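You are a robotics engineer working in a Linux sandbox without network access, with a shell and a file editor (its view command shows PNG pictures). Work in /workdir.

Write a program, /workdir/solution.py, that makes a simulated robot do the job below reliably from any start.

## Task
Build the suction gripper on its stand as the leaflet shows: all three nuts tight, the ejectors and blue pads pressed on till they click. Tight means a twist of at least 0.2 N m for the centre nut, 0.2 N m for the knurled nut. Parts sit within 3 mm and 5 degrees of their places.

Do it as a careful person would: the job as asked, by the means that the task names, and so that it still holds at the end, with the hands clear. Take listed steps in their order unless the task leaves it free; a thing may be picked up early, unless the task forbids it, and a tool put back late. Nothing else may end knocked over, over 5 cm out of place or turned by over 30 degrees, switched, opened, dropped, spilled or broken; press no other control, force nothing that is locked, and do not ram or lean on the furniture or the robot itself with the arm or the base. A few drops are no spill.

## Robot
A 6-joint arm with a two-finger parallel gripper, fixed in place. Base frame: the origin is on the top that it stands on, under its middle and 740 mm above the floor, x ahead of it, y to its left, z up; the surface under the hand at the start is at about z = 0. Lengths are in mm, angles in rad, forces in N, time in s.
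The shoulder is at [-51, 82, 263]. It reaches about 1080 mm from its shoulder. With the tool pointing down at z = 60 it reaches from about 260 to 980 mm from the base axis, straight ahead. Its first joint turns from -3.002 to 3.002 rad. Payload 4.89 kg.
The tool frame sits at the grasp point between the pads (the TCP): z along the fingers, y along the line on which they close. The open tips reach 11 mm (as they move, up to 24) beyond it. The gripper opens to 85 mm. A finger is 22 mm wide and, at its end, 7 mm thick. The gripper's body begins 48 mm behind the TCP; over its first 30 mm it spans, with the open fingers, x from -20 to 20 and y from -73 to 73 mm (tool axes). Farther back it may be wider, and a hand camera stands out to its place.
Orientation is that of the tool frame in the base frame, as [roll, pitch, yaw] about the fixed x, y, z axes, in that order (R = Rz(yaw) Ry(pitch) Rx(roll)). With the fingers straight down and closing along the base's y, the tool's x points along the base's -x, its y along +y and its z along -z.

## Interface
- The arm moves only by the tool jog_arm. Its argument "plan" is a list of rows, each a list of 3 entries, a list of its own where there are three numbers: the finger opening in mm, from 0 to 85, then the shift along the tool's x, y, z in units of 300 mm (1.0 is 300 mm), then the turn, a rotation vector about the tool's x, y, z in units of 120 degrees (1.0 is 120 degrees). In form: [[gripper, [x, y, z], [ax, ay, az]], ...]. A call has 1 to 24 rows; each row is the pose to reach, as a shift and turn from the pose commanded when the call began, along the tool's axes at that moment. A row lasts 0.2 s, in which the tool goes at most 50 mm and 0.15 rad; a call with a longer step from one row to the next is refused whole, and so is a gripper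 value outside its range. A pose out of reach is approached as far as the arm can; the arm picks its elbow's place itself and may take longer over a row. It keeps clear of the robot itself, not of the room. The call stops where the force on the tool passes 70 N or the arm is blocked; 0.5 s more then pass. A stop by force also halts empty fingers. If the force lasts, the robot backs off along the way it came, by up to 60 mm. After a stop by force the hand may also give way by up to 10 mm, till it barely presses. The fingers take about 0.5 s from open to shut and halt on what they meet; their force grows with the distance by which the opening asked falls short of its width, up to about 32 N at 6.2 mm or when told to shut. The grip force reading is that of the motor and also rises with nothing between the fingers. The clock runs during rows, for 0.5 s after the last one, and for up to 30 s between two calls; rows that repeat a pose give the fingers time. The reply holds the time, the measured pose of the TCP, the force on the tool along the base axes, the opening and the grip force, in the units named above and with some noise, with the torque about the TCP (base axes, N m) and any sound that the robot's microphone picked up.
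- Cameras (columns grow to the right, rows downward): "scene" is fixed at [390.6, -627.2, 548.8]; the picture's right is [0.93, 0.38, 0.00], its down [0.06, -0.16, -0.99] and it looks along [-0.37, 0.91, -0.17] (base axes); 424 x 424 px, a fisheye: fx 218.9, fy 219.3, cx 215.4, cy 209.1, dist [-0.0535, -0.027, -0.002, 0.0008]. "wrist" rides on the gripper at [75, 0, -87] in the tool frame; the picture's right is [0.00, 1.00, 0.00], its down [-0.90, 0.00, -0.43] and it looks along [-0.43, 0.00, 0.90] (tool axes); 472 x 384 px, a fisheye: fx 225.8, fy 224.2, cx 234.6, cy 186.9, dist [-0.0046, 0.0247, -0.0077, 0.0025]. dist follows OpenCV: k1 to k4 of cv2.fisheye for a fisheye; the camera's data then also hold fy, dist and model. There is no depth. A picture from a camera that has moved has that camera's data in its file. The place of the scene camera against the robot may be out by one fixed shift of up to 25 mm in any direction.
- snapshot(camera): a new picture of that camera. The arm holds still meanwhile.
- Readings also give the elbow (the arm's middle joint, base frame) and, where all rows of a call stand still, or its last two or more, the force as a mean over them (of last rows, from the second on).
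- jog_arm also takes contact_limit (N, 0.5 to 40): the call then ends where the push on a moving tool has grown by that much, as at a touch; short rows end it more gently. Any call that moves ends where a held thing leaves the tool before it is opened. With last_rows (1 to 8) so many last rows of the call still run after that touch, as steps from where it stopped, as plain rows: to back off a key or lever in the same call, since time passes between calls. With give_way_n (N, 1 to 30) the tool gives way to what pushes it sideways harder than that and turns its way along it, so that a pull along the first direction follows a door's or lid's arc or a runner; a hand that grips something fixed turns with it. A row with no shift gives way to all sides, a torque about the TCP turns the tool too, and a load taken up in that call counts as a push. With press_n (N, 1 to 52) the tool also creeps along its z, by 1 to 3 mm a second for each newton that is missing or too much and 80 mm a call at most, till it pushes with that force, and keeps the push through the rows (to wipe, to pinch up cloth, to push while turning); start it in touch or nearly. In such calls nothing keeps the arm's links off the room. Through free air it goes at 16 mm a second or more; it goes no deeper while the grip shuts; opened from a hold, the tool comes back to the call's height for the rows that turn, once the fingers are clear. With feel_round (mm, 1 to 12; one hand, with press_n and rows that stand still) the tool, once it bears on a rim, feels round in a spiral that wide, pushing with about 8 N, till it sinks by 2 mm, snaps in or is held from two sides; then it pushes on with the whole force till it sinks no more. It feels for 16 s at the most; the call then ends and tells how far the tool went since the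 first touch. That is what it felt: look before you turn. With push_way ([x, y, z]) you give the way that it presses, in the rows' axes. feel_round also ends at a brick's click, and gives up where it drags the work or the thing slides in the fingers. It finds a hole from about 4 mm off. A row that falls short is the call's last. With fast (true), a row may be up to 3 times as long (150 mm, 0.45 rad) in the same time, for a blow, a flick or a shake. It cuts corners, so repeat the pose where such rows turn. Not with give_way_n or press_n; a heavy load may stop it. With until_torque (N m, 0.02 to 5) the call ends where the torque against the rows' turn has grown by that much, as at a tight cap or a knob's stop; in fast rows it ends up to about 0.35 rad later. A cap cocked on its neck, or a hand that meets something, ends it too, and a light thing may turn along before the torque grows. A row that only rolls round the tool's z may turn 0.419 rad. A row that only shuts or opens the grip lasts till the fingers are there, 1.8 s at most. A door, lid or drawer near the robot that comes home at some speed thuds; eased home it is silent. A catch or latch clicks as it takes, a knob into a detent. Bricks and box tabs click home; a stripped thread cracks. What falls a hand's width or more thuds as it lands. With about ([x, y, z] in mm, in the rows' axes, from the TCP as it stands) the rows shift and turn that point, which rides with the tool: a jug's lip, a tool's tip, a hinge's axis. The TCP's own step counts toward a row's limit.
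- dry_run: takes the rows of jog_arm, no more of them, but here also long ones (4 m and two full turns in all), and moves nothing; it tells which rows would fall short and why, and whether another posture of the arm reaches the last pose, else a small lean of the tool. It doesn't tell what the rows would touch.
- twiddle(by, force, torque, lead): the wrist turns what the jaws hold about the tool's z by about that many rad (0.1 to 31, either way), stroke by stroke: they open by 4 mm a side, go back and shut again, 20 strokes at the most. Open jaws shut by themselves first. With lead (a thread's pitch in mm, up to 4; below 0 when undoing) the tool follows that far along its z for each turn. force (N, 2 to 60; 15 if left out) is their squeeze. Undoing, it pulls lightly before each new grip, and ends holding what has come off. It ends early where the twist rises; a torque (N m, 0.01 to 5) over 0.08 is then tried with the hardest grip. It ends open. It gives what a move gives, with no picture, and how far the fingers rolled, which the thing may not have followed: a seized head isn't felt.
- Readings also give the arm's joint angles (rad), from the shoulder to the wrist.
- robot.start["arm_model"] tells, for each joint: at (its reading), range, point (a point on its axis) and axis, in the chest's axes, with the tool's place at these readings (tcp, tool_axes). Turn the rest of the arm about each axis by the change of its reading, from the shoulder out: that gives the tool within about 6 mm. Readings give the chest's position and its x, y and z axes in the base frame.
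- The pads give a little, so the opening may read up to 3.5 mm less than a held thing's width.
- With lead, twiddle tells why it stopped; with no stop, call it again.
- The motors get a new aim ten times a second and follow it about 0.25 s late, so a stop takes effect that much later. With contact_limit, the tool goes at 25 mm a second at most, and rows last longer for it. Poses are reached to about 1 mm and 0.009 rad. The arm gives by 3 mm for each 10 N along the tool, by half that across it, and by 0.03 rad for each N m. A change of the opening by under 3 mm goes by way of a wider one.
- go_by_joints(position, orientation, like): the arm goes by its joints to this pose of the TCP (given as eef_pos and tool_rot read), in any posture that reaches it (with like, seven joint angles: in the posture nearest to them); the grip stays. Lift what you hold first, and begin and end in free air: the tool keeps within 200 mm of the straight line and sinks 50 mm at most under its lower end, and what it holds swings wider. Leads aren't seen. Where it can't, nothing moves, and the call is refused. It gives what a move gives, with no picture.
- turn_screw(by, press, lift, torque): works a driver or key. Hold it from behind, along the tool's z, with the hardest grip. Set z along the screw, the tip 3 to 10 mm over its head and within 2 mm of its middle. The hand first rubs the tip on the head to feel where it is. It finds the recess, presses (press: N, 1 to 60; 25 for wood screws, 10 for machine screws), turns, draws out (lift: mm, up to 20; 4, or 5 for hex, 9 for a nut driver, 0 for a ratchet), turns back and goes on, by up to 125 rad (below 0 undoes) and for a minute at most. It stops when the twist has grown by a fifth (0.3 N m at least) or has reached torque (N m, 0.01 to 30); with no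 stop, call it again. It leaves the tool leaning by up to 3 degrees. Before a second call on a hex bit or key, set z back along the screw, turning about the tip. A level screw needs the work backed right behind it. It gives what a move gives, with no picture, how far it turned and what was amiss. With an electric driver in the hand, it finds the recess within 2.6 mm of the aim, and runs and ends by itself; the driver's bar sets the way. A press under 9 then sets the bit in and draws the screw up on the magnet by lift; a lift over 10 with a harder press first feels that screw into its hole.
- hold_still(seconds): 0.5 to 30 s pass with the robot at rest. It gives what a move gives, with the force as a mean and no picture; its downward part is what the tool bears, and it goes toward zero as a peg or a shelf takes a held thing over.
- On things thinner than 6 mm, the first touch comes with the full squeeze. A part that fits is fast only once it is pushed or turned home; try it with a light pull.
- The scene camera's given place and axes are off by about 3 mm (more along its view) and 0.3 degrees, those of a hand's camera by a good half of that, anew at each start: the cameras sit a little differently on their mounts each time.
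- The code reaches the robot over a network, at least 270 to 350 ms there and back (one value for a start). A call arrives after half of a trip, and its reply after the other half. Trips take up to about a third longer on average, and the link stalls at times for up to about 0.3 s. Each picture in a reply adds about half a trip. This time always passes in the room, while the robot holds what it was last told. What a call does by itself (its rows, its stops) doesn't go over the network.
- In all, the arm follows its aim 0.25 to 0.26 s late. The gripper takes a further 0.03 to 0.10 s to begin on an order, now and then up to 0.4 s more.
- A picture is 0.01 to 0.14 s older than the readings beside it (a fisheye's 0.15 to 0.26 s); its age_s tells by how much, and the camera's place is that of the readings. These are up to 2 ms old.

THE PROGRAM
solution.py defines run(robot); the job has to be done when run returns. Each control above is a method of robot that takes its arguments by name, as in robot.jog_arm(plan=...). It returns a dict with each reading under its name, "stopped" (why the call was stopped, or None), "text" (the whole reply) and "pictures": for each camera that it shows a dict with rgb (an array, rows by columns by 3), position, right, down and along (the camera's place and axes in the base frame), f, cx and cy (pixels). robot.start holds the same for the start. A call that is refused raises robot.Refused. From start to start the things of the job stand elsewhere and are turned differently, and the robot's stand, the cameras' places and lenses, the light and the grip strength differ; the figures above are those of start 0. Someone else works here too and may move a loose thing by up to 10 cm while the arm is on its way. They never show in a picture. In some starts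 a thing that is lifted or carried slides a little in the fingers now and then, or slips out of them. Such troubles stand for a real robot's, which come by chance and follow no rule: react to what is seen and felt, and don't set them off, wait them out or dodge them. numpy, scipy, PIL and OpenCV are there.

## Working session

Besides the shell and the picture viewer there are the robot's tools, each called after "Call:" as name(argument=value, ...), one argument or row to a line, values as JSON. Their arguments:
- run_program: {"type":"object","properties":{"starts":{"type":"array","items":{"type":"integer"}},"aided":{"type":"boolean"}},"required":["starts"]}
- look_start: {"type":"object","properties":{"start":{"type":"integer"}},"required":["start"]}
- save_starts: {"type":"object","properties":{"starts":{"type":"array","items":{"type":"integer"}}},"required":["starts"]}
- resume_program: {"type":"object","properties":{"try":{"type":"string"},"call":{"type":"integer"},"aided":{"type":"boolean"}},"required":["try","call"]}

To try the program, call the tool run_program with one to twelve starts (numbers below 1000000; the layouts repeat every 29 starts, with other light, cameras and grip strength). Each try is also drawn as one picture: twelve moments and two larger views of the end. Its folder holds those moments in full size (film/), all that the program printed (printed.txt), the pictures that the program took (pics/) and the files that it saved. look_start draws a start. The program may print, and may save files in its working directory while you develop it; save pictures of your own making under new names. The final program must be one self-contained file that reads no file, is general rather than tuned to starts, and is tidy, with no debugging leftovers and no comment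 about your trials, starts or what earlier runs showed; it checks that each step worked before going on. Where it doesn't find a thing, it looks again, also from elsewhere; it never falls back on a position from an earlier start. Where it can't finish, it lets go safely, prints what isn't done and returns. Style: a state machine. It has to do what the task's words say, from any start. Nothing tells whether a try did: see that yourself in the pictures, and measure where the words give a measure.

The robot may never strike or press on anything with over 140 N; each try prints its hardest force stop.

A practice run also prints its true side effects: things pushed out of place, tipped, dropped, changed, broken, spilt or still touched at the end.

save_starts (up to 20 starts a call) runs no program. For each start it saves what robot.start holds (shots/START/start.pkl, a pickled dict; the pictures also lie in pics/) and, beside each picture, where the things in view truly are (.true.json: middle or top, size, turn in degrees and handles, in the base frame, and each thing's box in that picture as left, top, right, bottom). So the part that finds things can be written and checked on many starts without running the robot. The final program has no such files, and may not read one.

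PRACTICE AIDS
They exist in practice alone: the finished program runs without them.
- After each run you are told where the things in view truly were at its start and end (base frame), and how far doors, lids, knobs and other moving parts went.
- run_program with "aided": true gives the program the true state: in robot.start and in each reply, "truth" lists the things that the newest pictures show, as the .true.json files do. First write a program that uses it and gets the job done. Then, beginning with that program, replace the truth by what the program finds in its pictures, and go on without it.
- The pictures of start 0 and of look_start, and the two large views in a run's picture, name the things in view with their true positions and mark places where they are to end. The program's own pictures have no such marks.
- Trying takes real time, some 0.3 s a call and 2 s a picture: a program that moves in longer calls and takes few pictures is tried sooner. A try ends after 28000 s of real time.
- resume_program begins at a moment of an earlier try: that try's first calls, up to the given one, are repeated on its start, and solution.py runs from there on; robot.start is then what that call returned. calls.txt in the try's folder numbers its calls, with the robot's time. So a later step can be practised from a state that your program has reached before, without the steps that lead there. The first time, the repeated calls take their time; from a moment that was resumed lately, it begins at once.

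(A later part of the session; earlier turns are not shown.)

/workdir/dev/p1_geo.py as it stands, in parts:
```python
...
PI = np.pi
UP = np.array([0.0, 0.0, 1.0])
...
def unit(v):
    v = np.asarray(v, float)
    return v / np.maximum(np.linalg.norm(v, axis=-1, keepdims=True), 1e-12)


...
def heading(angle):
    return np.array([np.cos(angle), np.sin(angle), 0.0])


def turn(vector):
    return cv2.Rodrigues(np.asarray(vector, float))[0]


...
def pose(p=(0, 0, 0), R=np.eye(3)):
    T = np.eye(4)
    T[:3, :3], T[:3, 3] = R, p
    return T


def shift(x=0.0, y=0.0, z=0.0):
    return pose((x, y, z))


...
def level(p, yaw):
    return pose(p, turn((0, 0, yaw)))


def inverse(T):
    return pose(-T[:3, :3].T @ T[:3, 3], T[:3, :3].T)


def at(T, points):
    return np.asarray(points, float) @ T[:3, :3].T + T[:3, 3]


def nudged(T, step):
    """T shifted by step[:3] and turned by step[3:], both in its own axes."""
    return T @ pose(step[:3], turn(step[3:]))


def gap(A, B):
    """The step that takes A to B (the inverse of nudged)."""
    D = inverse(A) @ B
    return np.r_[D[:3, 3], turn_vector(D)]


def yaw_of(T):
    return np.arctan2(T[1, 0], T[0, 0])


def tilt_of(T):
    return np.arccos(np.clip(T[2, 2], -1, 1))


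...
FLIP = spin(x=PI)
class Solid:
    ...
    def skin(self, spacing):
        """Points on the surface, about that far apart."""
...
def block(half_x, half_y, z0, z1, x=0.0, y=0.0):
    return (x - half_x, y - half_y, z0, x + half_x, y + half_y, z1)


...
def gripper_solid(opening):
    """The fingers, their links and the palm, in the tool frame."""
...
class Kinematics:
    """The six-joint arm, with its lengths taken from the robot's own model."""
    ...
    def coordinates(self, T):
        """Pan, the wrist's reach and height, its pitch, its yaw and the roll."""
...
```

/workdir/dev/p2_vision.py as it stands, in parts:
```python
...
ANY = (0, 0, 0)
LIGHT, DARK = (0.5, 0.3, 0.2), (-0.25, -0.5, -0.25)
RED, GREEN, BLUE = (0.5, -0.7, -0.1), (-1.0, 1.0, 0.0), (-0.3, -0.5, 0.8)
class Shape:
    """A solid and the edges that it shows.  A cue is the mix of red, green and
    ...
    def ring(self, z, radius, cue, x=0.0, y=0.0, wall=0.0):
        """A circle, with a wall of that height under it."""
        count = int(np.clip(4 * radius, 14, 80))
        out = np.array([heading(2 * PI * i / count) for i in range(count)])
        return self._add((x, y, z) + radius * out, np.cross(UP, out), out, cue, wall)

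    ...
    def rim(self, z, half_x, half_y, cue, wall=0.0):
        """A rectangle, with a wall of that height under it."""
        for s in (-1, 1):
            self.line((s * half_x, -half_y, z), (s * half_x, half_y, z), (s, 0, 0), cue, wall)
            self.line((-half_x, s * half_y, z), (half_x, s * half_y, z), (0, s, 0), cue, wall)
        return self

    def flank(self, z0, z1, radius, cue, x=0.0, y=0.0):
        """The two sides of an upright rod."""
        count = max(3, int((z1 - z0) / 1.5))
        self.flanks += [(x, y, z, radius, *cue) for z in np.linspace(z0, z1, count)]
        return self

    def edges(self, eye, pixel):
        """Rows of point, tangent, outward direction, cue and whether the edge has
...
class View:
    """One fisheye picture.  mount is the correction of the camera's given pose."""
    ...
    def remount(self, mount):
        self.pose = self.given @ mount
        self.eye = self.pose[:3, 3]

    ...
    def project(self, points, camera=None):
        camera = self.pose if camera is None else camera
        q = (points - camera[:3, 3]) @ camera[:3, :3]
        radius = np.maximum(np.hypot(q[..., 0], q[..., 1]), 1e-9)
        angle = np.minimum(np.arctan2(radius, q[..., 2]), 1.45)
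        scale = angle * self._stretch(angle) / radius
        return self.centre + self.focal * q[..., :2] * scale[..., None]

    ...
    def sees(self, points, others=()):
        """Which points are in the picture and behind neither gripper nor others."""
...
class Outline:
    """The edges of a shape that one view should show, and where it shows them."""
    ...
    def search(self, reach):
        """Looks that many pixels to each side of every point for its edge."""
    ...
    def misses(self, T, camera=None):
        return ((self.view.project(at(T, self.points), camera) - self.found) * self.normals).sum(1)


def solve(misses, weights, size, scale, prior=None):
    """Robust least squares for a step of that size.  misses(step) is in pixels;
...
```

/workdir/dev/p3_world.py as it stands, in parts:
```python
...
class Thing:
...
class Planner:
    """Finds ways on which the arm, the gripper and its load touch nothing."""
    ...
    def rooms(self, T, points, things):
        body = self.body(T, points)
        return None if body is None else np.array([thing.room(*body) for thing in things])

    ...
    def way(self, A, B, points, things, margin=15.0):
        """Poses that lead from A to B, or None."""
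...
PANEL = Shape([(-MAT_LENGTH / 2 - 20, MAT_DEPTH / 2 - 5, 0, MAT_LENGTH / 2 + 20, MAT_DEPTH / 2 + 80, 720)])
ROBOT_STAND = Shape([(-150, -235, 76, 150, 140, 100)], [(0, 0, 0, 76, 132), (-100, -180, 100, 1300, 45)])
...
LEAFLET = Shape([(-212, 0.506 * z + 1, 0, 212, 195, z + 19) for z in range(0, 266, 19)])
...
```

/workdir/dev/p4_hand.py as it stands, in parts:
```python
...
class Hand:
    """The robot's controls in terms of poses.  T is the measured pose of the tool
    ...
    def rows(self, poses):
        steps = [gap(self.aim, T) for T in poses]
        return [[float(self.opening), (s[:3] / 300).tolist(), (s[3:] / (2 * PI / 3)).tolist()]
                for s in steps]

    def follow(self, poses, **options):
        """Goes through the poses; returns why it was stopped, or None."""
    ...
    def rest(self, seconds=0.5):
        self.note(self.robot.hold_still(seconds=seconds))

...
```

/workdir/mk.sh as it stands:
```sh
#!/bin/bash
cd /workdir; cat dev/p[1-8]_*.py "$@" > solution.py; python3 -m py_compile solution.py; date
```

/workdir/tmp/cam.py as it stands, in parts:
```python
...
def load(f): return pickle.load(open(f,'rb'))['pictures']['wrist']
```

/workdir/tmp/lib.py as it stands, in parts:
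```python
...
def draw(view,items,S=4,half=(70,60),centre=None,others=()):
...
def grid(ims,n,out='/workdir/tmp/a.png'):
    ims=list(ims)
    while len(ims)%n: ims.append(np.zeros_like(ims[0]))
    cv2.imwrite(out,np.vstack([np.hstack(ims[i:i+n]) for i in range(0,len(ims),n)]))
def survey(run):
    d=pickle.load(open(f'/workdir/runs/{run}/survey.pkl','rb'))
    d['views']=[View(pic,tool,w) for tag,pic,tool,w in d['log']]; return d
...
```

View /workdir/tmp/a.png

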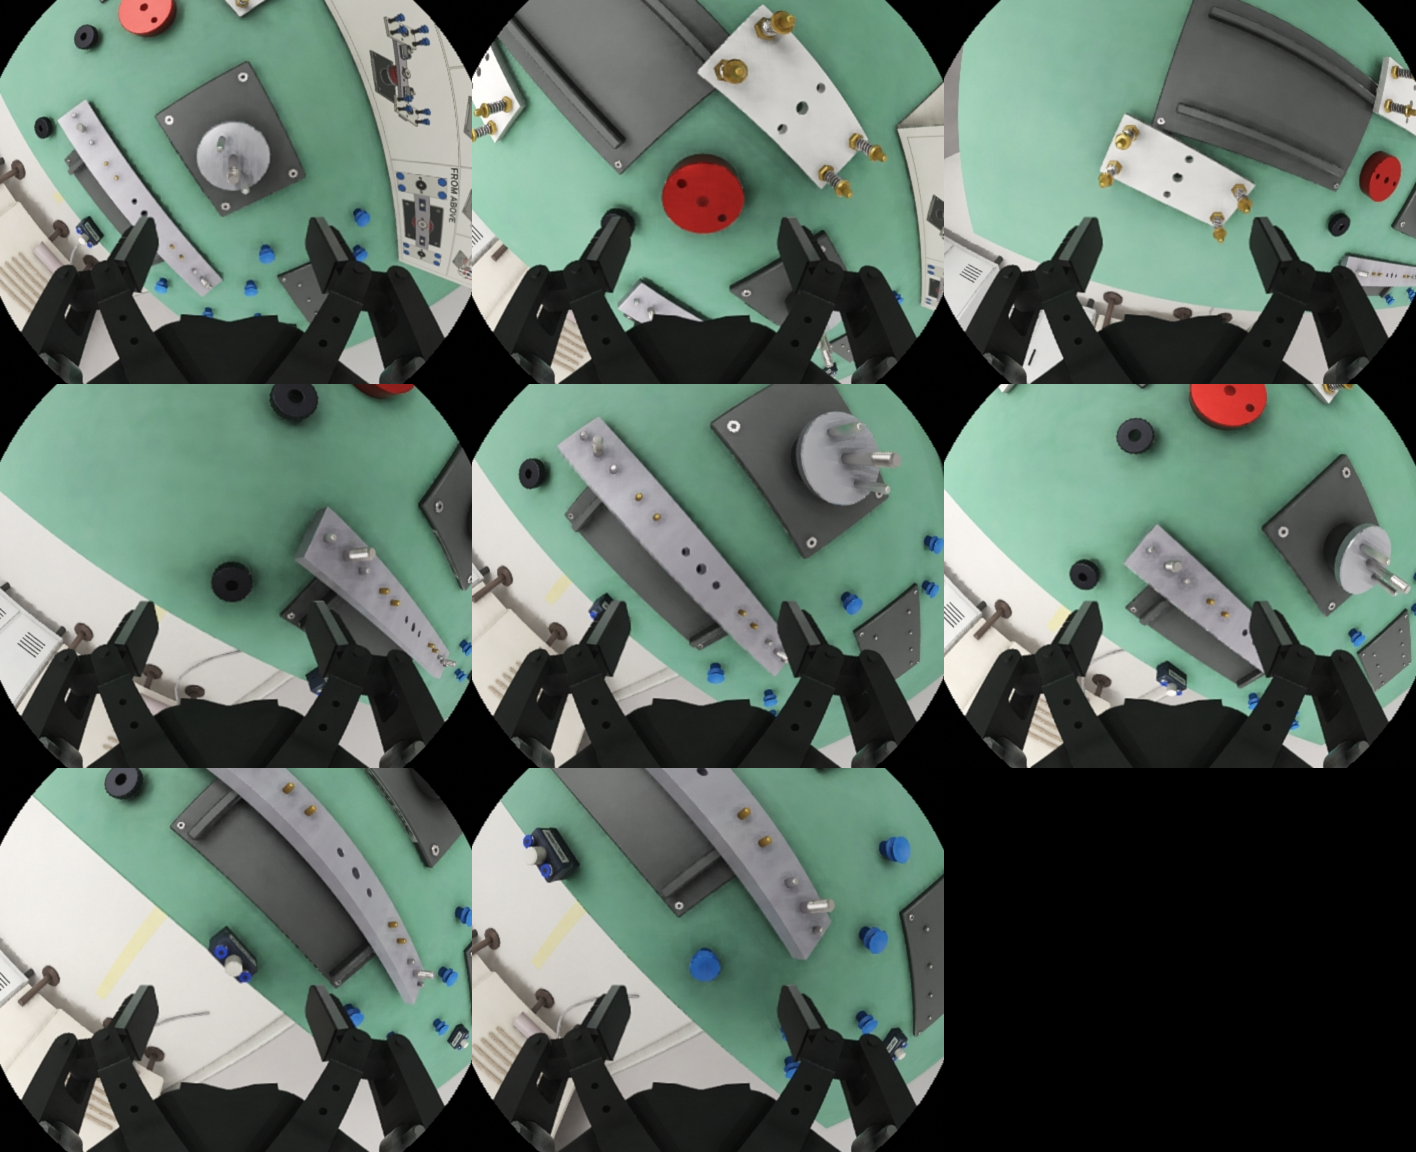

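```bash
cd /workdir && cat > tmp/v2.py <<'E'
exec(open('/workdir/tmp/lib.py').read())
for r in sorted(glob.glob('runs/01*/survey.pkl'),key=lambda s:int(s.split('start')[1].split('/')[0])):
    d=pickle.load(open(r,'rb')); tr=d['truth']
    f=lambda n:[t for t in tr if t['name']==n]
    rad=[np.hypot(t['centre'][0]-60,t['centre'][1]) for t in tr]
    print(r.split('/')[1],len(tr),'beam tilt',[t['tilt'] for t in f('cross beam')],'plates',[t['tilt'] for t in f('pad plate')],'ad',[(t['tilt'],t['foot_top_z'][0]) for t in f('flange adapter')],'nuts',[(t['tilt'],t['foot_top_z'][0]) for t in tr if 'nut' in t['name']],'ej',[(t['tilt'],t['foot_top_z'][0]) for t in tr if 'ejec' in t['name']],'padtilt',[t['tilt'] for t in f('suction pad') if t['tilt']],'out',[(t['name'][:9],int(x)) for t,x in zip(tr,rad) if x<270 or x>915])
E
python3 tmp/v2.py
```

```text
010_start0 18 beam tilt [4] plates [0, 8] ad [(0, 0.0)] nuts [(0, 0.0), (0, 0.0), (0, 0.0)] ej [(0, 0.0), (0, 0.0)] padtilt [] out [('centre nu', 222), ('vacuum ej', 1034), ('suction p', 937)]
011_start1 17 beam tilt [32] plates [4, 8] ad [(0, 0.0)] nuts [(0, 0.0), (0, 0.0), (0, 0.0)] ej [(0, 0.0), (0, 0.0)] padtilt [] out [('centre nu', 198), ('vacuum ej', 932)]
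011_start2 17 beam tilt [4] plates [13, 0] ad [(0, 0.0)] nuts [(0, 0.0), (0, 0.0), (0, 0.0)] ej [(0, 0.0), (0, 0.0)] padtilt [] out [('centre nu', 246), ('suction p', 925), ('suction p', 928)]
011_start4 18 beam tilt [1] plates [0, 0] ad [(0, 0.0)] nuts [(0, 0.0), (0, 0.0), (0, 0.0)] ej [(0, 0.0), (0, 0.0)] padtilt [] out [('vacuum ej', 922), ('suction p', 935), ('suction p', 991), ('suction p', 995)]
011_start5 18 beam tilt [5] plates [9, 0] ad [(0, 0.0)] nuts [(0, 0.0), (0, 0.0), (0, 0.0)] ej [(0, 0.0), (0, 0.0)] padtilt [] out [('vacuum ej', 932), ('suction p', 937), ('suction p', 1050)]
010_start6 17 beam tilt [0] plates [13, 4] ad [(0, 0.0)] nuts [(0, 0.0), (0, 0.0)] ej [(0, 0.0), (0, 0.0)] padtilt [] out [('centre nu', 225), ('vacuum ej', 964)]
011_start7 17 beam tilt [0] plates [0, 4] ad [(0, 0.0)] nuts [(0, 0.0), (0, 0.0), (0, 0.0)] ej [(0, 0.0), (0, 0.0)] padtilt [] out [('suction p', 919), ('suction p', 955)]
011_start8 17 beam tilt [35] plates [0, 8] ad [(0, 0.0)] nuts [(0, 0.0), (0, 0.0), (0, 0.0)] ej [(0, 0.0), (0, 0.0)] padtilt [] out []
011_start9 17 beam tilt [0] plates [2, 6] ad [(0, 0.0)] nuts [(0, 0.0), (0, 0.0), (0, 0.0)] ej [(0, 0.0), (0, 0.0)] padtilt [] out [('vacuum ej', 918)]
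011_start10 18 beam tilt [0] plates [8, 0] ad [(0, 0.0)] nuts [(0, 0.0), (0, 0.0), (2, -1.0)] ej [(0, 0.0), (0, 0.0)] padtilt [] out [('knurled n', 206)]
010_start11 18 beam tilt [16] plates [0, 0] ad [(0, 0.0)] nuts [(0, 0.0), (0, 0.0), (0, 0.0)] ej [(0, 0.0), (0, 0.0)] padtilt [72] out [('vacuum ej', 929), ('suction p', 1012)]
011_start12 17 beam tilt [0] plates [0, 3] ad [(0, 0.0)] nuts [(0, 0.0), (0, 0.0), (0, 0.0)] ej [(0, 0.0), (0, 0.0)] padtilt [] out [('vacuum ej', 935), ('suction p', 973)]
011_start14 17 beam tilt [5] plates [0, 19] ad [(0, 0.0)] nuts [(0, 0.0), (0, 0.0), (0, 0.0)] ej [(0, 0.0), (0, 0.0)] padtilt [] out [('suction p', 1022)]
011_start15 17 beam tilt [0] plates [6, 0] ad [(0, 0.0)] nuts [(0, 0.0), (0, 0.0), (0, 0.0)] ej [(0, 0.0), (0, 0.0)] padtilt [] out [('suction p', 990)]
012_start16 17 beam tilt [5] plates [0, 0] ad [(0, 0.0)] nuts [(0, 0.0), (0, 0.0), (0, 0.0)] ej [(0, 0.0), (0, 0.0)] padtilt [] out [('suction p', 996)]
012_start17 17 beam tilt [0] plates [11, 7] ad [(0, 0.0)] nuts [(0, 0.0), (0, 0.0)] ej [(0, 0.0), (0, 0.0)] padtilt [] out [('vacuum ej', 991), ('suction p', 946)]
012_start18 18 beam tilt [0] plates [0, 0] ad [(0, 0.0)] nuts [(0, 0.0), (0, 0.0), (0, 0.0)] ej [(0, 0.0), (0, 0.0)] padtilt [] out [('suction p', 982), ('suction p', 1013)]
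012_start19 17 beam tilt [4] plates [18, 0] ad [(0, 0.0)] nuts [(0, 0.0), (0, 0.0), (0, 0.0)] ej [(0, 0.0), (0, 0.0)] padtilt [] out [('pad plate', 238), ('suction p', 973), ('suction p', 976), ('suction p', 1033)]
012_start20 18 beam tilt [0] plates [18, 9] ad [(0, 0.0)] nuts [(0, 0.0), (18, -2.0), (4, -1.0)] ej [(0, 0.0), (0, 0.0)] padtilt [] out [('pad plate', 228), ('knurled n', 247)]
012_start21 18 beam tilt [6] plates [8, 19] ad [(0, 0.0)] nuts [(0, 0.0), (0, 0.0), (0, 0.0)] ej [(0, 0.0), (0, 0.0)] padtilt [] out [('centre nu', 246), ('suction p', 997)]
012_start22 17 beam tilt [4] plates [21, 0] ad [(0, 0.0)] nuts [(0, 0.0), (0, 0.0), (4, -1.0)] ej [(0, 0.0), (0, 0.0)] padtilt [] out [('vacuum ej', 961)]
012_start23 18 beam tilt [4] plates [0, 4] ad [(0, 0.0)] nuts [(0, 0.0), (0, 0.0), (0, 0.0)] ej [(0, 0.0), (0, 0.0)] padtilt [] out [('centre nu', 231), ('knurled n', 220), ('suction p', 918), ('suction p', 956)]
012_start24 17 beam tilt [6] plates [0, 0] ad [(0, 0.0)] nuts [(0, 0.0), (0, 0.0), (0, 0.0)] ej [(0, 0.0), (0, 0.0)] padtilt [] out [('centre nu', 140), ('suction p', 982)]
012_start25 18 beam tilt [0] plates [11, 0] ad [(0, 0.0)] nuts [(0, 0.0), (0, 0.0), (0, 0.0)] ej [(0, 0.0), (0, 0.0)] padtilt [] out [('pad plate', 227), ('vacuum ej', 967)]
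012_start26 17 beam tilt [7] plates [2, 0] ad [(0, 0.0)] nuts [(0, 0.0), (0, 0.0), (0, 0.0)] ej [(0, 0.0), (0, 0.0)] padtilt [] out [('suction p', 919)]
012_start27 17 beam tilt [6] plates [0, 0] ad [(0, 0.0)] nuts [(0, 0.0), (0, 0.0), (0, 0.0)] ej [(0, 0.0), (0, 0.0)] padtilt [] out [('suction p', 915)]
010_start28 17 beam tilt [0] plates [0, 0] ad [(0, 0.0)] nuts [(0, 0.0), (0, 0.0), (0, 0.0)] ej [(0, 0.0), (0, 0.0)] padtilt [180] out [('suction p', 949)]
011_start32 17 beam tilt [8] plates [9, 20] ad [(0, 0.0)] nuts [(0, 0.0), (0, 0.0), (0, 0.0)] ej [(0, 0.0), (0, 0.0)] padtilt [] out [('suction p', 987), ('suction p', 987)]
```

```bash
cd /workdir && cat > dev/e5.py <<'E'
import pickle
def run(robot):
    np.set_printoptions(precision=2,suppress=True,linewidth=170)
    H=Hand(robot); K=Kinematics(robot.start); P=Planner(K)
    d=pickle.loads(DATA); M=np.array(d['M']); L=np.array(d['L']); tr=d['truth']
    log=[]
    things=[Thing('table',Shape([block(640,350,-40,0)]),M),Thing('panel',PANEL,M),Thing('mount',ROBOT_STAND,np.eye(4)),Thing('leaflet',LEAFLET,L),
            Thing('stand',Shape([block(80,70,0,15,0,-98),block(40,40,0,105,0,-98)]),M)]
    for t in tr:
        things.append(Thing(t['name'],Shape([block(t['size'][0]/2,t['size'][1]/2,0,t['foot_top_z'][1])]),level((*t['centre'][:2],0),np.radians(t['yaw']))))
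    P.home=K.coordinates(pose(at(M,(0,-150,250)),FLIP[:3,:3]))
    pts=gripper_solid(85).skin(25); CAM=H.given_camera
    def view(tag,target,dist,az,el):
        e=heading(az)*np.cos(el)+UP*np.sin(el); eye=target+dist*e; C=[]
        for up in (0,0.2,0.4):
          for side in (0,0.3,-0.3):
            c=unit([np.sin(side),-np.sin(up),1]); 
            R0=Rotation.align_vectors([-e],[c])[0].as_matrix()
            for roll in np.arange(12)*PI/6:
                T=pose(eye,turn(e*roll)@R0)@inverse(CAM)
                C.append((np.arccos(-T[2,2])+up+abs(side),len(C),T))
        for cost,_,T in sorted(C):
            r=P.rooms(T,pts,things)
            if r is None or r.min()<14: continue
            w=P.way(H.aim,T,pts,things)
            if w is None: continue
            s=H.follow(w)
            if s: print('STOP',tag,s)
            H.rest(0.5)
            pic=robot.snapshot(camera='wrist')['pictures']['wrist']
            v=View(pic,None,H.width)
            log.append((tag,pic,v.given@inverse(CAM),H.width)); return
        print('NOVIEW',tag,az,el)
    H.follow(P.way(H.aim,level(at(M,(0,-170,330)),yaw_of(M)-PI/2)@FLIP,pts,things))
    a=yaw_of(M)
    S=at(M,(0,-98,55))
    for az,el,ds in [(0,1.3,150),(PI/2,1.1,150),(PI,1.1,150),(-PI/2,1.1,150),(-PI/2,0.6,150),(-PI/2,0.15,140),(-PI/4,0.3,140),(-3*PI/4,0.3,140),(PI,0.6,150),(0,0.7,150)]:
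        view('stand',S,ds,a+az,el)
    def near(name):
        return min([t for t in tr if t['name']==name],key=lambda t:np.linalg.norm(np.array(t['centre'])-S)+30*t['tilt'])
    for name in ('flange adapter','pad plate','centre nut','knurled nut','vacuum ejector','suction pad','cross beam'):
        t=near(name); c=np.array(t['centre'],float); y=np.radians(t['yaw']); print(t)
        cs=[c] if name!='cross beam' else [c+s*100*heading(y) for s in (-1,0,1)]
        for c in cs:
            for az,el,ds in [(0,1.35,135),(0,0.35,125),(PI/2,0.35,125),(PI,0.35,125),(-PI/2,0.35,125),(PI/4,0.8,125)]:
                if name=='cross beam' and el<0.5 and az in (0,PI): continue
                view(name,c,ds,y+az,el)
    pickle.dump(dict(log=log,truth=tr,M=M,L=L,start={k:v for k,v in robot.start.items()}),open('survey.pkl','wb'))
E
python3 - <<'E'
import pickle
d=pickle.load(open('/workdir/runs/011_start9/survey.pkl','rb'))
open('/workdir/tmp/data.py','w').write('DATA='+repr(pickle.dumps(dict(M=d['M'].tolist(),L=d['L'].tolist(),truth=d['truth'])))+'\n')
E
./mk.sh tmp/data.py dev/e5.py
```

```text
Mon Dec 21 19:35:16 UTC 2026
```

Call:
run_program(
  starts=[9],
)

```text
start 9: the program ran to its end; ended at 324 s after 122 calls; force stops 0; side effects: none; picture: runs/013_start9/film.png
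truly, at the start (base frame, mm): flange adapter middle [487.0, 33.0, 10.0], turned 141.0 degrees; cross beam middle [668.0, 110.0, 33.0], turned 45.0 degrees; pad plate middle [411.0, -40.0, 23.0], turned 98.0 degrees; pad plate middle [484.0, 161.0, 28.0], turned 153.0 degrees; centre nut middle [540.0, 106.0, 7.0], turned -141.0 degrees; knurled nut middle [297.0, -219.0, 7.0], turned -42.0 degrees; knurled nut middle [434.0, 180.0, 7.0], turned -60.0 degrees; vacuum ejector middle [658.0, 12.0, 18.0], turned -12.0 degrees; vacuum ejector middle [899.0, 374.0, 18.0], turned -170.0 degrees; suction pad middle [552.0, 499.0, 10.0], turned 53.0 degrees; suction pad middle [673.0, 260.0, 10.0], turned 80.0 degrees; suction pad middle [615.0, 389.0, 10.0], turned 88.0 degrees; suction pad middle [594.0, 438.0, 10.0], turned 156.0 degrees; suction pad middle [753.0, 287.0, 10.0], turned -164.0 degrees; suction pad middle [749.0, 424.0, 18.0], turned -34.0 degrees; suction pad middle [588.0, 249.0, 20.0], turned -149.0 degrees
truly, at the end (base frame, mm): flange adapter middle [487.0, 33.0, 10.0], turned 141.0 degrees; cross beam middle [668.0, 110.0, 33.0], turned 45.0 degrees; pad plate middle [411.0, -40.0, 23.0], turned 98.0 degrees; pad plate middle [484.0, 161.0, 28.0], turned 153.0 degrees; centre nut middle [540.0, 106.0, 7.0], turned -141.0 degrees; knurled nut middle [297.0, -219.0, 7.0], turned -42.0 degrees; knurled nut middle [434.0, 180.0, 7.0], turned -60.0 degrees; vacuum ejector middle [658.0, 12.0, 18.0], turned -12.0 degrees; suction pad middle [673.0, 260.0, 10.0], turned 80.0 degrees; suction pad middle [753.0, 287.0, 10.0], turned -164.0 degrees; suction pad middle [588.0, 249.0, 20.0], turned -149.0 degrees
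NOVIEW stand -0.7852909722628072 0.15
{'name': 'flange adapter', 'centre': [487.0, 33.0, 10.0], 'size': [55.0, 56.0, 20.0], 'yaw': 141.0, 'tilt': 0, 'foot_top_z': [0.0, 20.0]}
NOVIEW flange adapter 4.031710572106901 0.35
{'name': 'pad plate', 'centre': [484.0, 161.0, 28.0], 'size': [56.0, 124.0, 42.0], 'yaw': 153.0, 'tilt': 6, 'foot_top_z': [0.0, 57.0]}
NOVIEW pad plate 2.670353755551324 0.35
NOVIEW pad plate 5.811946409141117 0.35
NOVIEW pad plate 1.0995574287564276 0.35
{'name': 'centre nut', 'centre': [540.0, 106.0, 7.0], 'size': [28.0, 28.0, 15.0], 'yaw': -141.0, 'tilt': 0, 'foot_top_z': [0.0, 15.0]}
NOVIEW centre nut -2.4609142453120048 1.35
NOVIEW centre nut -2.4609142453120048 0.35
NOVIEW centre nut -0.8901179185171082 0.35
NOVIEW centre nut 0.6806784082777884 0.35
NOVIEW centre nut -4.031710572106901 0.35
{'name': 'knurled nut', 'centre': [434.0, 180.0, 7.0], 'size': [28.0, 28.0, 15.0], 'yaw': -60.0, 'tilt': 0, 'foot_top_z': [0.0, 15.0]}
NOVIEW knurled nut -1.0471975511965976 0.35
NOVIEW knurled nut 0.5235987755982989 0.35
NOVIEW knurled nut 2.0943951023931957 0.35
NOVIEW knurled nut -2.617993877991494 0.35
NOVIEW knurled nut -0.26179938779914935 0.8
{'name': 'vacuum ejector', 'centre': [658.0, 12.0, 18.0], 'size': [38.0, 18.0, 36.0], 'yaw': -12.0, 'tilt': 0, 'foot_top_z': [0.0, 36.0]}
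NOVIEW vacuum ejector 1.361356816555577 0.35
NOVIEW vacuum ejector 2.9321531433504737 0.35
{'name': 'suction pad', 'centre': [588.0, 249.0, 20.0], 'size': [20.0, 20.0, 21.0], 'yaw': -149.0, 'tilt': 0, 'foot_top_z': [10.0, 31.0]}
NOVIEW suction pad -2.600540585471551 0.35
NOVIEW suction pad -1.0297442586766543 0.35
NOVIEW suction pad 0.5410520681182422 0.35
NOVIEW suction pad -4.171336912266447 0.35
NOVIEW suction pad -1.8151424220741026 0.8
{'name': 'cross beam', 'centre': [668.0, 110.0, 33.0], 'size': [300.0, 40.0, 35.0], 'yaw': 45.0, 'tilt': 0, 'foot_top_z': [16.0, 51.0]}
NOVIEW cross beam 2.356194490192345 0.35
NOVIEW cross beam 2.356194490192345 0.35
```

```bash
cd /workdir && cat > tmp/v3.py <<'E'
exec(open('/workdir/tmp/lib.py').read())
d=survey('013_start9')
print([(i,l[0][:7]) for i,l in enumerate(d['log'])])
ims=[]
for i,(l,v) in enumerate(zip(d['log'],d['views'])):
    im=v.rgb[40:280,116:356,::-1].copy(); cv2.putText(im,str(i),(5,20),0,0.7,(0,0,255),2); ims.append(im)
grid(ims,8)
E
python3 tmp/v3.py
```

```text
[(0, 'stand'), (1, 'stand'), (2, 'stand'), (3, 'stand'), (4, 'stand'), (5, 'stand'), (6, 'stand'), (7, 'stand'), (8, 'stand'), (9, 'flange '), (10, 'flange '), (11, 'flange '), (12, 'flange '), (13, 'flange '), (14, 'pad pla'), (15, 'pad pla'), (16, 'pad pla'), (17, 'centre '), (18, 'knurled'), (19, 'vacuum '), (20, 'vacuum '), (21, 'vacuum '), (22, 'vacuum '), (23, 'suction'), (24, 'cross b'), (25, 'cross b'), (26, 'cross b'), (27, 'cross b'), (28, 'cross b'), (29, 'cross b'), (30, 'cross b'), (31, 'cross b'), (32, 'cross b'), (33, 'cross b')]
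```

View /workdir/tmp/a.png

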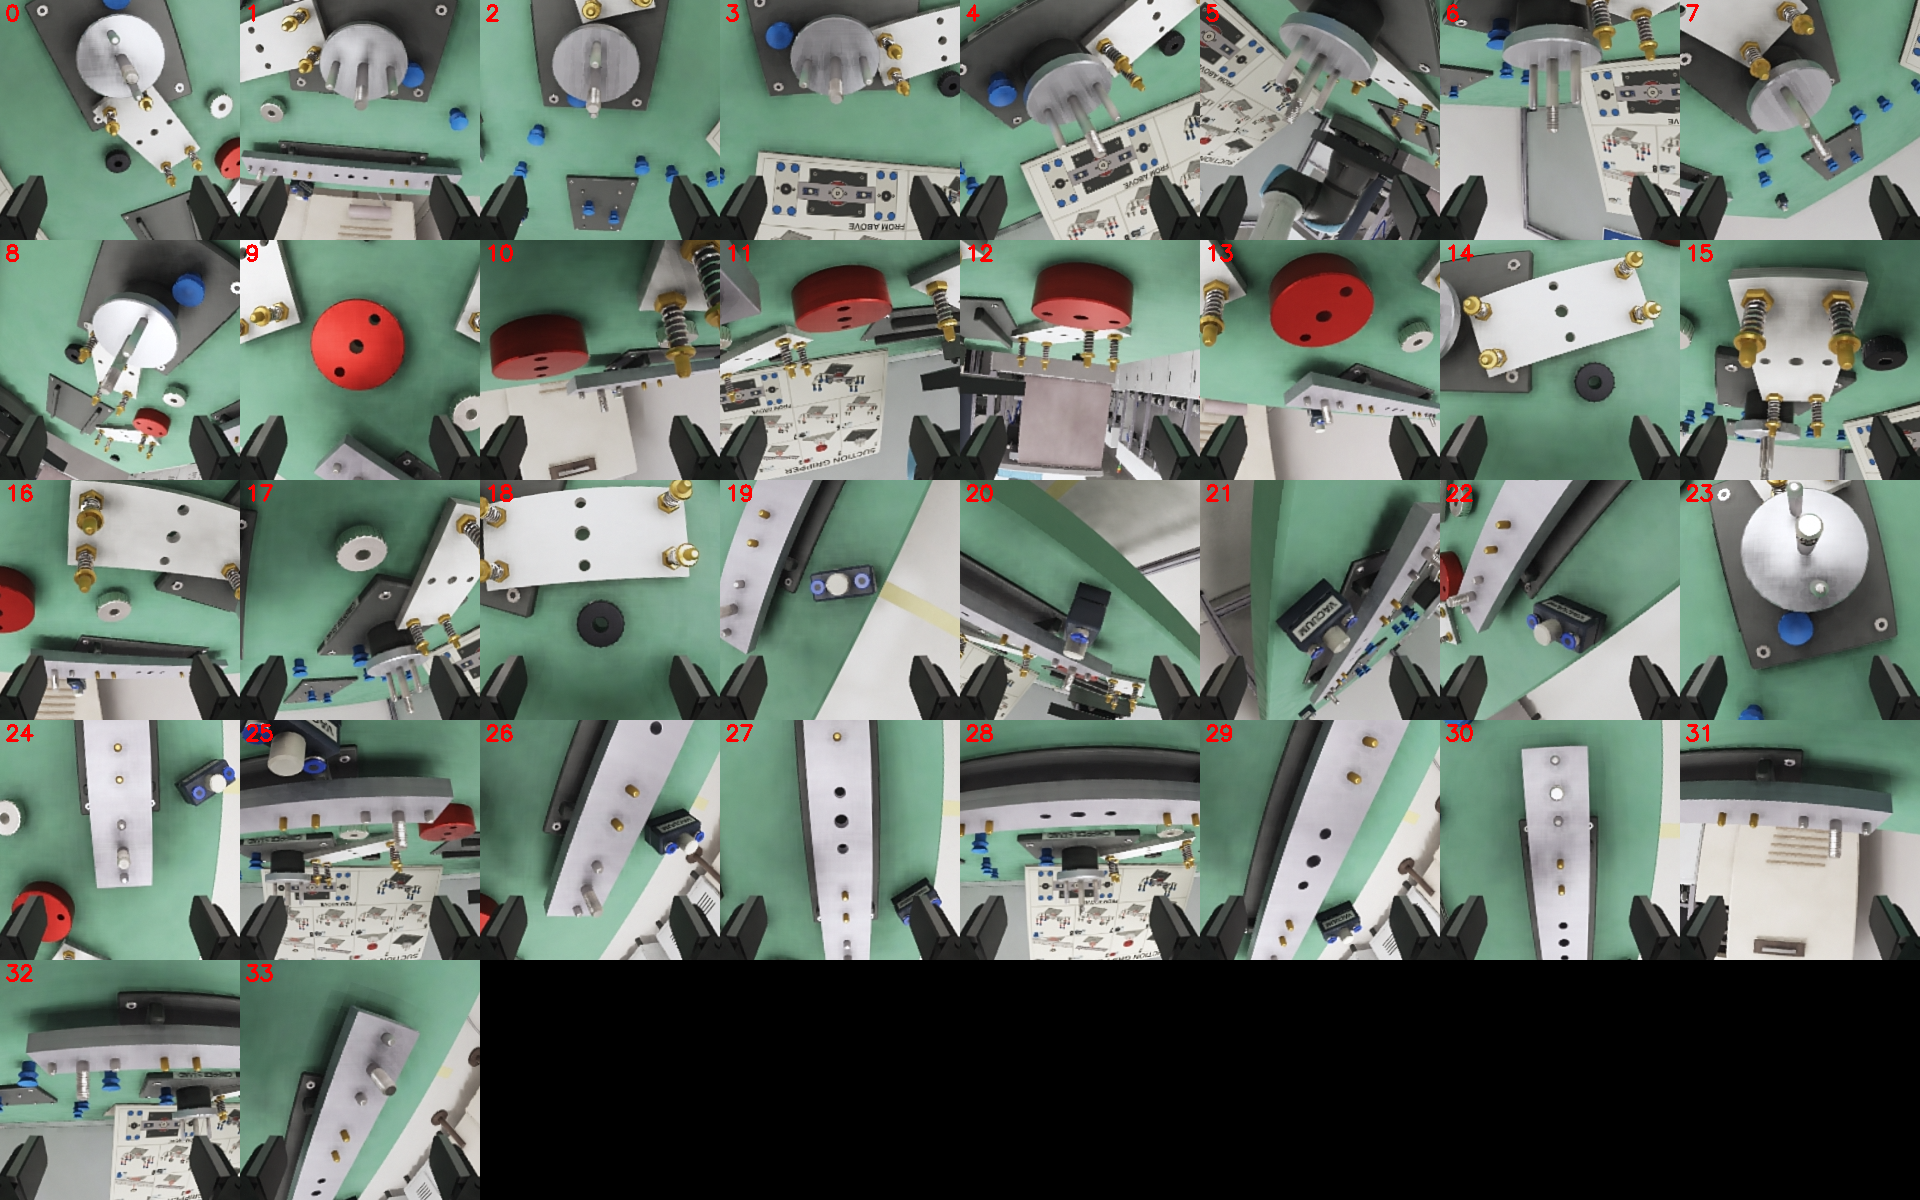

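```bash
cd /workdir && cat > tmp/v4.py <<'E'
exec(open('/workdir/tmp/lib.py').read())
d=survey('013_start9'); V=d['views']
def crop(i,x,y,h=70,S=4):
    im=V[i].rgb[y-h:y+h,x-h:x+h,::-1]; return cv2.resize(im[::-1,::-1].copy(),None,fx=S,fy=S,interpolation=cv2.INTER_CUBIC)
grid([crop(6,116+110,40+65),crop(15,116+115,40+85),crop(21,116+115,40+140),crop(32,116+80,40+115),crop(25,116+110,40+70),crop(17,116+120,40+70)],3)
E
python3 tmp/v4.py
```

```text
(no output)
```

View /workdir/tmp/a.png

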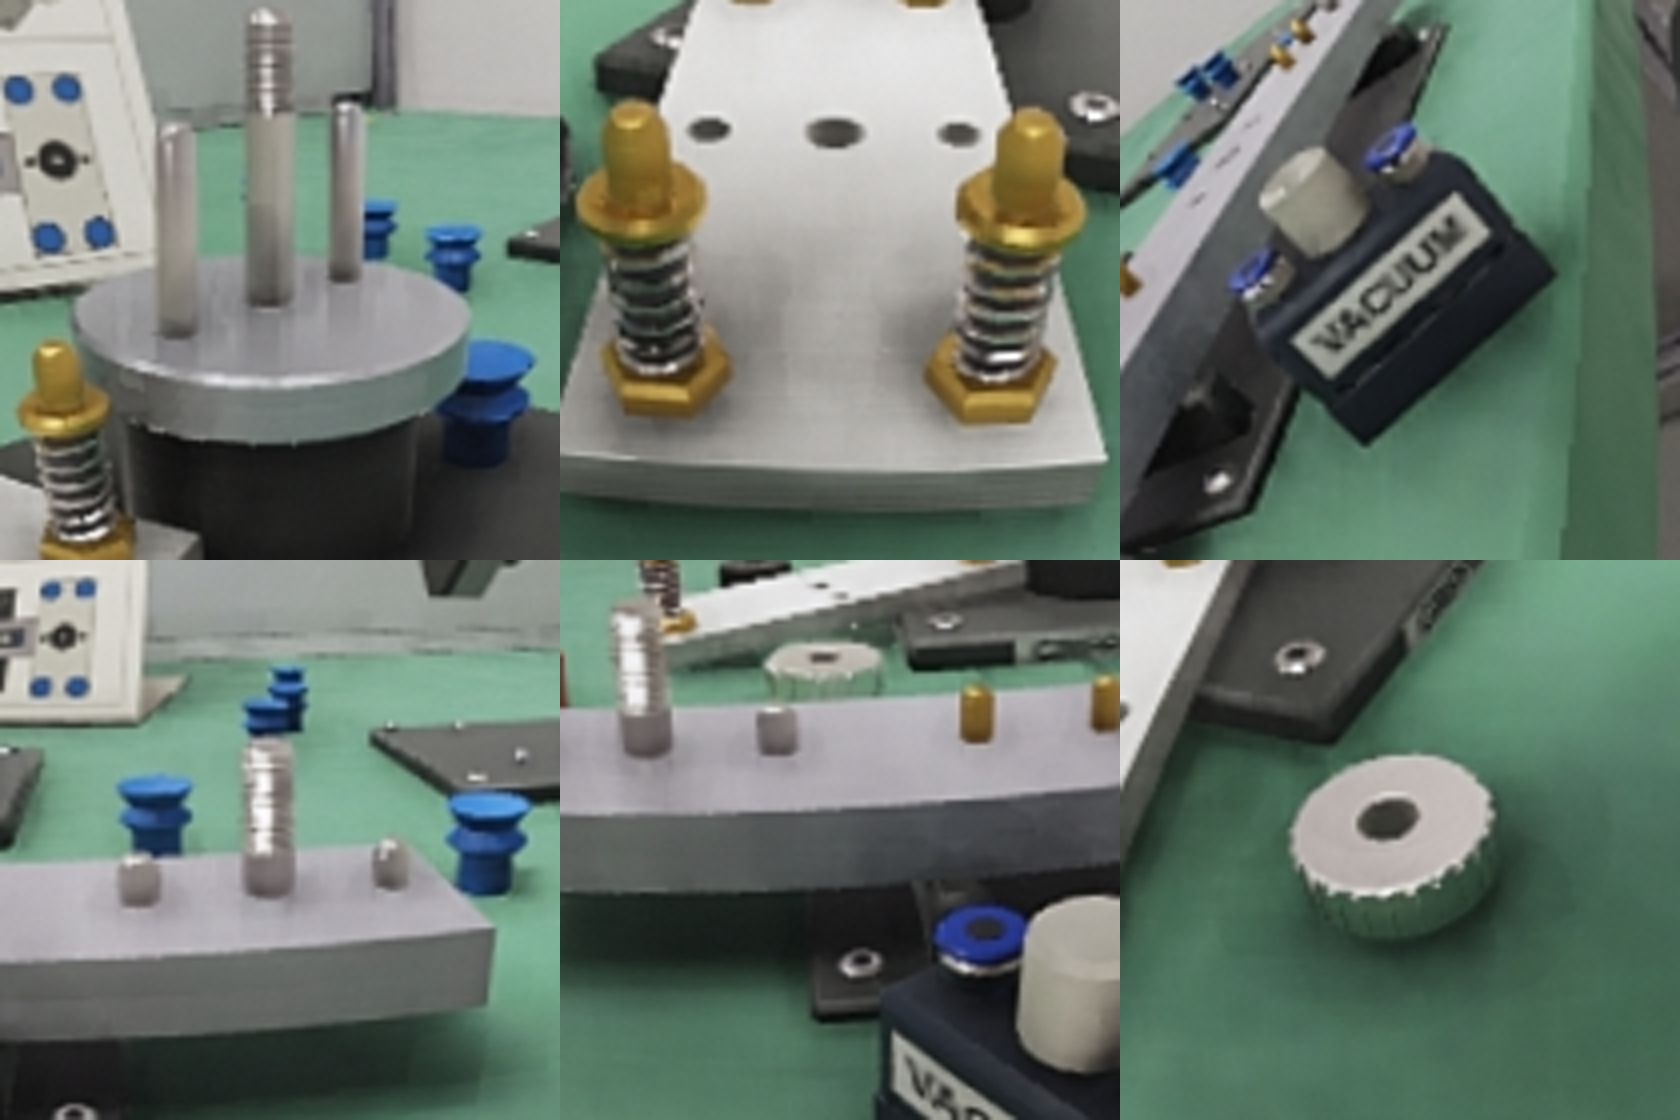

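```bash
cd /workdir && cat > tmp/dims.py <<'E'
exec(open('/workdir/tmp/lib.py').read())
GOLD=(0.3,0.3,-0.8)
def stand(p):
    s=Shape([block(p['hx'],p['hy'],0,p['zb'])],[(0,0,p['zb'],p['z0'],p['rc']),(0,0,p['z0'],p['z1'],p['r']),(0,0,p['z1'],p['zs'],4)]+[(x*p['xd'],0,p['z1'],p['zd'],3) for x in (-1,1)])
    s.rim(p['zb'],p['hx'],p['hy'],DARK,wall=p['zb'])
    for x in (-1,1):
        for y in (-1,1): s.ring(p['zsc'],p['rs'],LIGHT,x*p['xs'],y*p['ys'])
        s.flank(p['z1']+3,p['zd']-3,p['rd'],ANY,x*p['xd'])
    s.flank(p['z1']+3,p['zs']-3,p['rst'],ANY)
    s.ring(p['z1'],p['r'],LIGHT,wall=p['z1']-p['z0'])
    return s
def adapter(p):
    s=Shape([],[(0,0,0,p['h'],p['r'])]).ring(p['h'],p['r'],RED,wall=p['h']).flank(2,p['h']-2,p['r'],RED).ring(p['h'],p['r0'],(-1,0,0))
    for x in (-1,1): s.ring(p['h'],p['r1'],(-1,0,0),x*p['xd'])
    return s
def beam(p):
    h=p['h']
    s=Shape([block(p['hx'],p['hy'],0,h)],[(x*p['xs'],0,h,35,4) for x in (-1,1)]).rim(h,p['hx'],p['hy'],(0.6,-0.2,0.5),wall=h).ring(h,p['r0'],DARK)
    for x in (-1,1):
        s.ring(h,p['r1'],DARK,x*p['xd']).flank(h+3,32,p['rst'],ANY,x*p['xs'])
        for k in ('xa','xb'): s.flank(h+1,h+5,p['rp'],GOLD,x*p[k])
        for k in ('xe','xf'): s.flank(h+1,h+5,p['rd'],ANY,x*p[k])
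    return s
def plate(p):
    h=p['h']; P=[(x*p['xp'],y*p['yp']) for x in (-1,1) for y in (-1,1)]
    s=Shape([block(p['hx'],p['hy'],0,h)],[r for x,y in P for r in [(x,y,h,h+4,7),(x,y,h,p['zc'],5),(x,y,p['zc']-2,p['zc'],p['rc']),(x,y,p['zc'],42,3)]]).rim(h,p['hx'],p['hy'],LIGHT,wall=h).ring(h,p['r0'],DARK)
    for x in (-1,1): s.ring(h,p['r1'],DARK,x*p['xd'])
    for x,y in P: s.ring(p['zc'],p['rc'],GOLD,x,y,wall=2).flank(p['zc']+3,40,p['rp'],GOLD,x,y)
    return s
def nut(c):
    def f(p): return Shape([],[(0,0,0,p['h'],p['r'])]).ring(p['h'],p['r'],c,wall=p['h']).ring(p['h'],p['r0'],DARK)
    return f
def ej(p):
    s=Shape([block(p['hx'],p['hy'],0,p['h'])],[(0,0,p['h'],p['zt'],p['rt'])]+[(x*p['xr'],0,p['h'],p['zr'],p['rr']) for x in (-1,1)])
    s.rim(p['h'],p['hx'],p['hy'],(0,-1,0),wall=p['h']).ring(p['zt'],p['rt'],(1,0,0),wall=p['zt']-p['h']).flank(p['h']+1,p['zt']-2,p['rt'],(1,0,0))
    for x in (-1,1): s.ring(p['zr'],p['rr'],BLUE,x*p['xr'])
    return s
def pad(p):
    return Shape([],[(0,0,0,p['z1'],p['rs']),(0,0,p['z1'],p['z1']+1,p['r1']),(0,0,p['h']-1,p['h'],p['r'])]).ring(p['h'],p['r'],BLUE).flank(1,7,p['rs'],BLUE).ring(p['z1']+1,p['r1'],BLUE)
def bundle(objs,V,mount,free_mount=True,its=(5,3,2,1.5,1.5,1.5)):
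    # objs: dict(f,p,free,Ts,views,spread)
    for reach in its:
        cols={}; n=6
        for k,o in enumerate(objs):
            cols[k]=n; n+=len(o['free'])+6*len(o['Ts'])
        Js=[];rs=[];ws=[]
        for v in V: v.remount(mount)
        allsol=[(o['f'](o['p']).solid,T) for o in objs for T in o['Ts']]
        for k,o in enumerate(objs):
            sh=o['f'](o['p']); per=[o['f']({**o['p'],a:o['p'][a]+1e-4}) for a in o['free']]
            for j,T in enumerate(o['Ts']):
              for v in V:
                if np.linalg.norm(v.eye-T[:3,3])>o.get('far',220): continue
                others=[s for s in allsol if s[1] is not T]
                ol=Outline(sh,T,v,others).search(reach)
                if len(ol.points)<5: continue
                e=at(inverse(T),v.eye); rows=sh.edges(e,1/v.focal[0]); m=v.sees(at(T,rows[:,:3]),[(sh.solid,T),*others])
                r=ol.misses(T); J=np.zeros((len(r),n))
                for i in range(6):
                    s=np.zeros(6); s[i]=1e-5
                    J[:,i]=(ol.misses(T,nudged(v.pose,s))-r)/1e-5
                    J[:,cols[k]+len(o['free'])+6*j+i]=(ol.misses(nudged(T,s))-r)/1e-5
                for i,s2 in enumerate(per):
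                    r2=s2.edges(e,1/v.focal[0])
                    if len(r2)==len(rows): J[:,cols[k]+i]=((v.project(at(T,r2[m,:3]))-ol.pixels)*ol.normals).sum(1)/1e-4
                Js.append(J);rs.append(r);ws.append(ol.weights)
        J=np.vstack(Js);r=np.concatenate(rs);w=np.concatenate(ws)
        pr=np.ones(n)*0.05; pr[:6]=[0.01]*3+[100]*3 if free_mount else 1e9
        for k,o in enumerate(objs):
            for j in range(len(o['Ts'])):
                a=cols[k]+len(o['free'])+6*j; pr[a:a+6]=1/np.array(o.get('spread',[30,30,30,.3,.3,.3]))**2
        s=np.zeros(n)
        for _ in range(6):
            t=w/(1+((r+J@s)/(0.55*reach))**2)**2
            s=-np.linalg.solve(J.T@(t[:,None]*J)+np.diag(pr),J.T@(t*r))
        mount=nudged(mount,s[:6])
        for k,o in enumerate(objs):
            for i,a in enumerate(o['free']): o['p'][a]+=s[cols[k]+i]
            for j in range(len(o['Ts'])):
                a=cols[k]+len(o['free'])+6*j; o['Ts'][j]=nudged(o['Ts'][j],s[a:a+6])
    print('rms',np.sqrt((t*(r+J@s)**2).sum()/t.sum()),'mount',gap(np.eye(4),mount)*[1,1,1,57.3,57.3,57.3])
    for o in objs:
        print(o['name'],{a:round(float(o['p'][a]),2) for a in o['free']},[(T[:3,3].round(2).tolist(),round(np.degrees(yaw_of(T)),2),round(np.degrees(tilt_of(T)),2)) for T in o['Ts']])
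    for v in V: v.remount(mount)
    return mount
if __name__=='__main__':
  d=survey('013_start9'); V=d['views']; M=d['M']; tr=d['truth']
  def tp(name,dz): return [level((*t['centre'][:2],t['foot_top_z'][0]),np.radians(t['yaw'])) for t in tr if t['name']==name]
  FL=[30,30,1e-3,1e-5,1e-5,0.3]
  S=dict(name='stand',f=stand,p=dict(hx=70,hy=55,zb=10,z0=42,z1=50,rc=26,r=31.3,zs=98,zd=80,xd=19,zsc=11,rs=4.7,xs=57,ys=42,rd=3,rst=4),free=[],Ts=[M@shift(-2,-98)],spread=FL)
  A=dict(name='ad',f=adapter,p=dict(h=20,r=28,r0=4.25,r1=3.25,xd=19),free=[],Ts=tp('flange adapter',0),spread=FL)
  B=dict(name='beam',f=beam,p=dict(h=12,hx=150,hy=20,r0=4.25,r1=3.25,xd=19,xs=123,rst=4,rp=2.5,rd=3,xa=57,xb=78,xe=104,xf=142),free=[],Ts=tp('cross beam',0),spread=FL,far=300)
  m=bundle([S,A,B],V,np.eye(4),its=(8,6,5,3,2))
  S['free']=[k for k in S['p'] if k not in('zs','zd','rc')]; A['free']=list(A['p']); B['free']=list(B['p'])
  m=bundle([S,A,B],V,m)
  pickle.dump((m,S['Ts'],A['Ts'],B['Ts']),open('tmp/cal9.pkl','wb'))
  grid([draw(V[i],[(stand(S['p']),S['Ts'][0])],3,(90,80),at(S['Ts'][0],(0,0,45))) for i in (0,3,6)]+[draw(V[i],[(beam(B['p']),B['Ts'][0])],3,(90,80),at(B['Ts'][0],(x,0,15))) for i,x in ((25,-100),(30,100),(32,100))],3)
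E
python3 tmp/dims.py
```

```text
rms 0.47084065657093 mount [ 0.91  1.89 -5.61 -0.04 -0.15  0.09]
stand {} [([548.78, 230.36, 0.03], np.float64(44.86), np.float64(0.0))]
ad {} [([487.59, 32.9, -0.0], np.float64(140.56), np.float64(0.0))]
beam {} [([669.06, 110.22, 16.0], np.float64(45.01), np.float64(0.0))]
rms 0.30232621572699864 mount [ 0.89  1.39 -5.15 -0.09 -0.15  0.08]
stand {'hx': 69.78, 'hy': 54.9, 'zb': 8.35, 'z0': 39.98, 'z1': 50.0, 'r': 30.85, 'xd': 19.03, 'zsc': 11.47, 'rs': 4.56, 'xs': 56.96, 'ys': 42.02, 'rd': 2.91, 'rst': 3.69} [([548.79, 230.4, 0.03], np.float64(44.95), np.float64(0.0))]
ad {'h': 19.66, 'r': 27.55, 'r0': 4.13, 'r1': 3.14, 'xd': 19.05} [([487.66, 33.08, 0.0], np.float64(140.53), np.float64(0.0))]
beam {'h': 11.63, 'hx': 149.97, 'hy': 20.09, 'r0': 4.31, 'r1': 3.33, 'xd': 19.03, 'xs': 122.28, 'rst': 3.43, 'rp': 2.32, 'rd': 2.86, 'xa': 53.99, 'xb': 74.0, 'xe': 103.03, 'xf': 140.91} [([668.98, 110.24, 16.0], np.float64(45.01), np.float64(0.0))]
```

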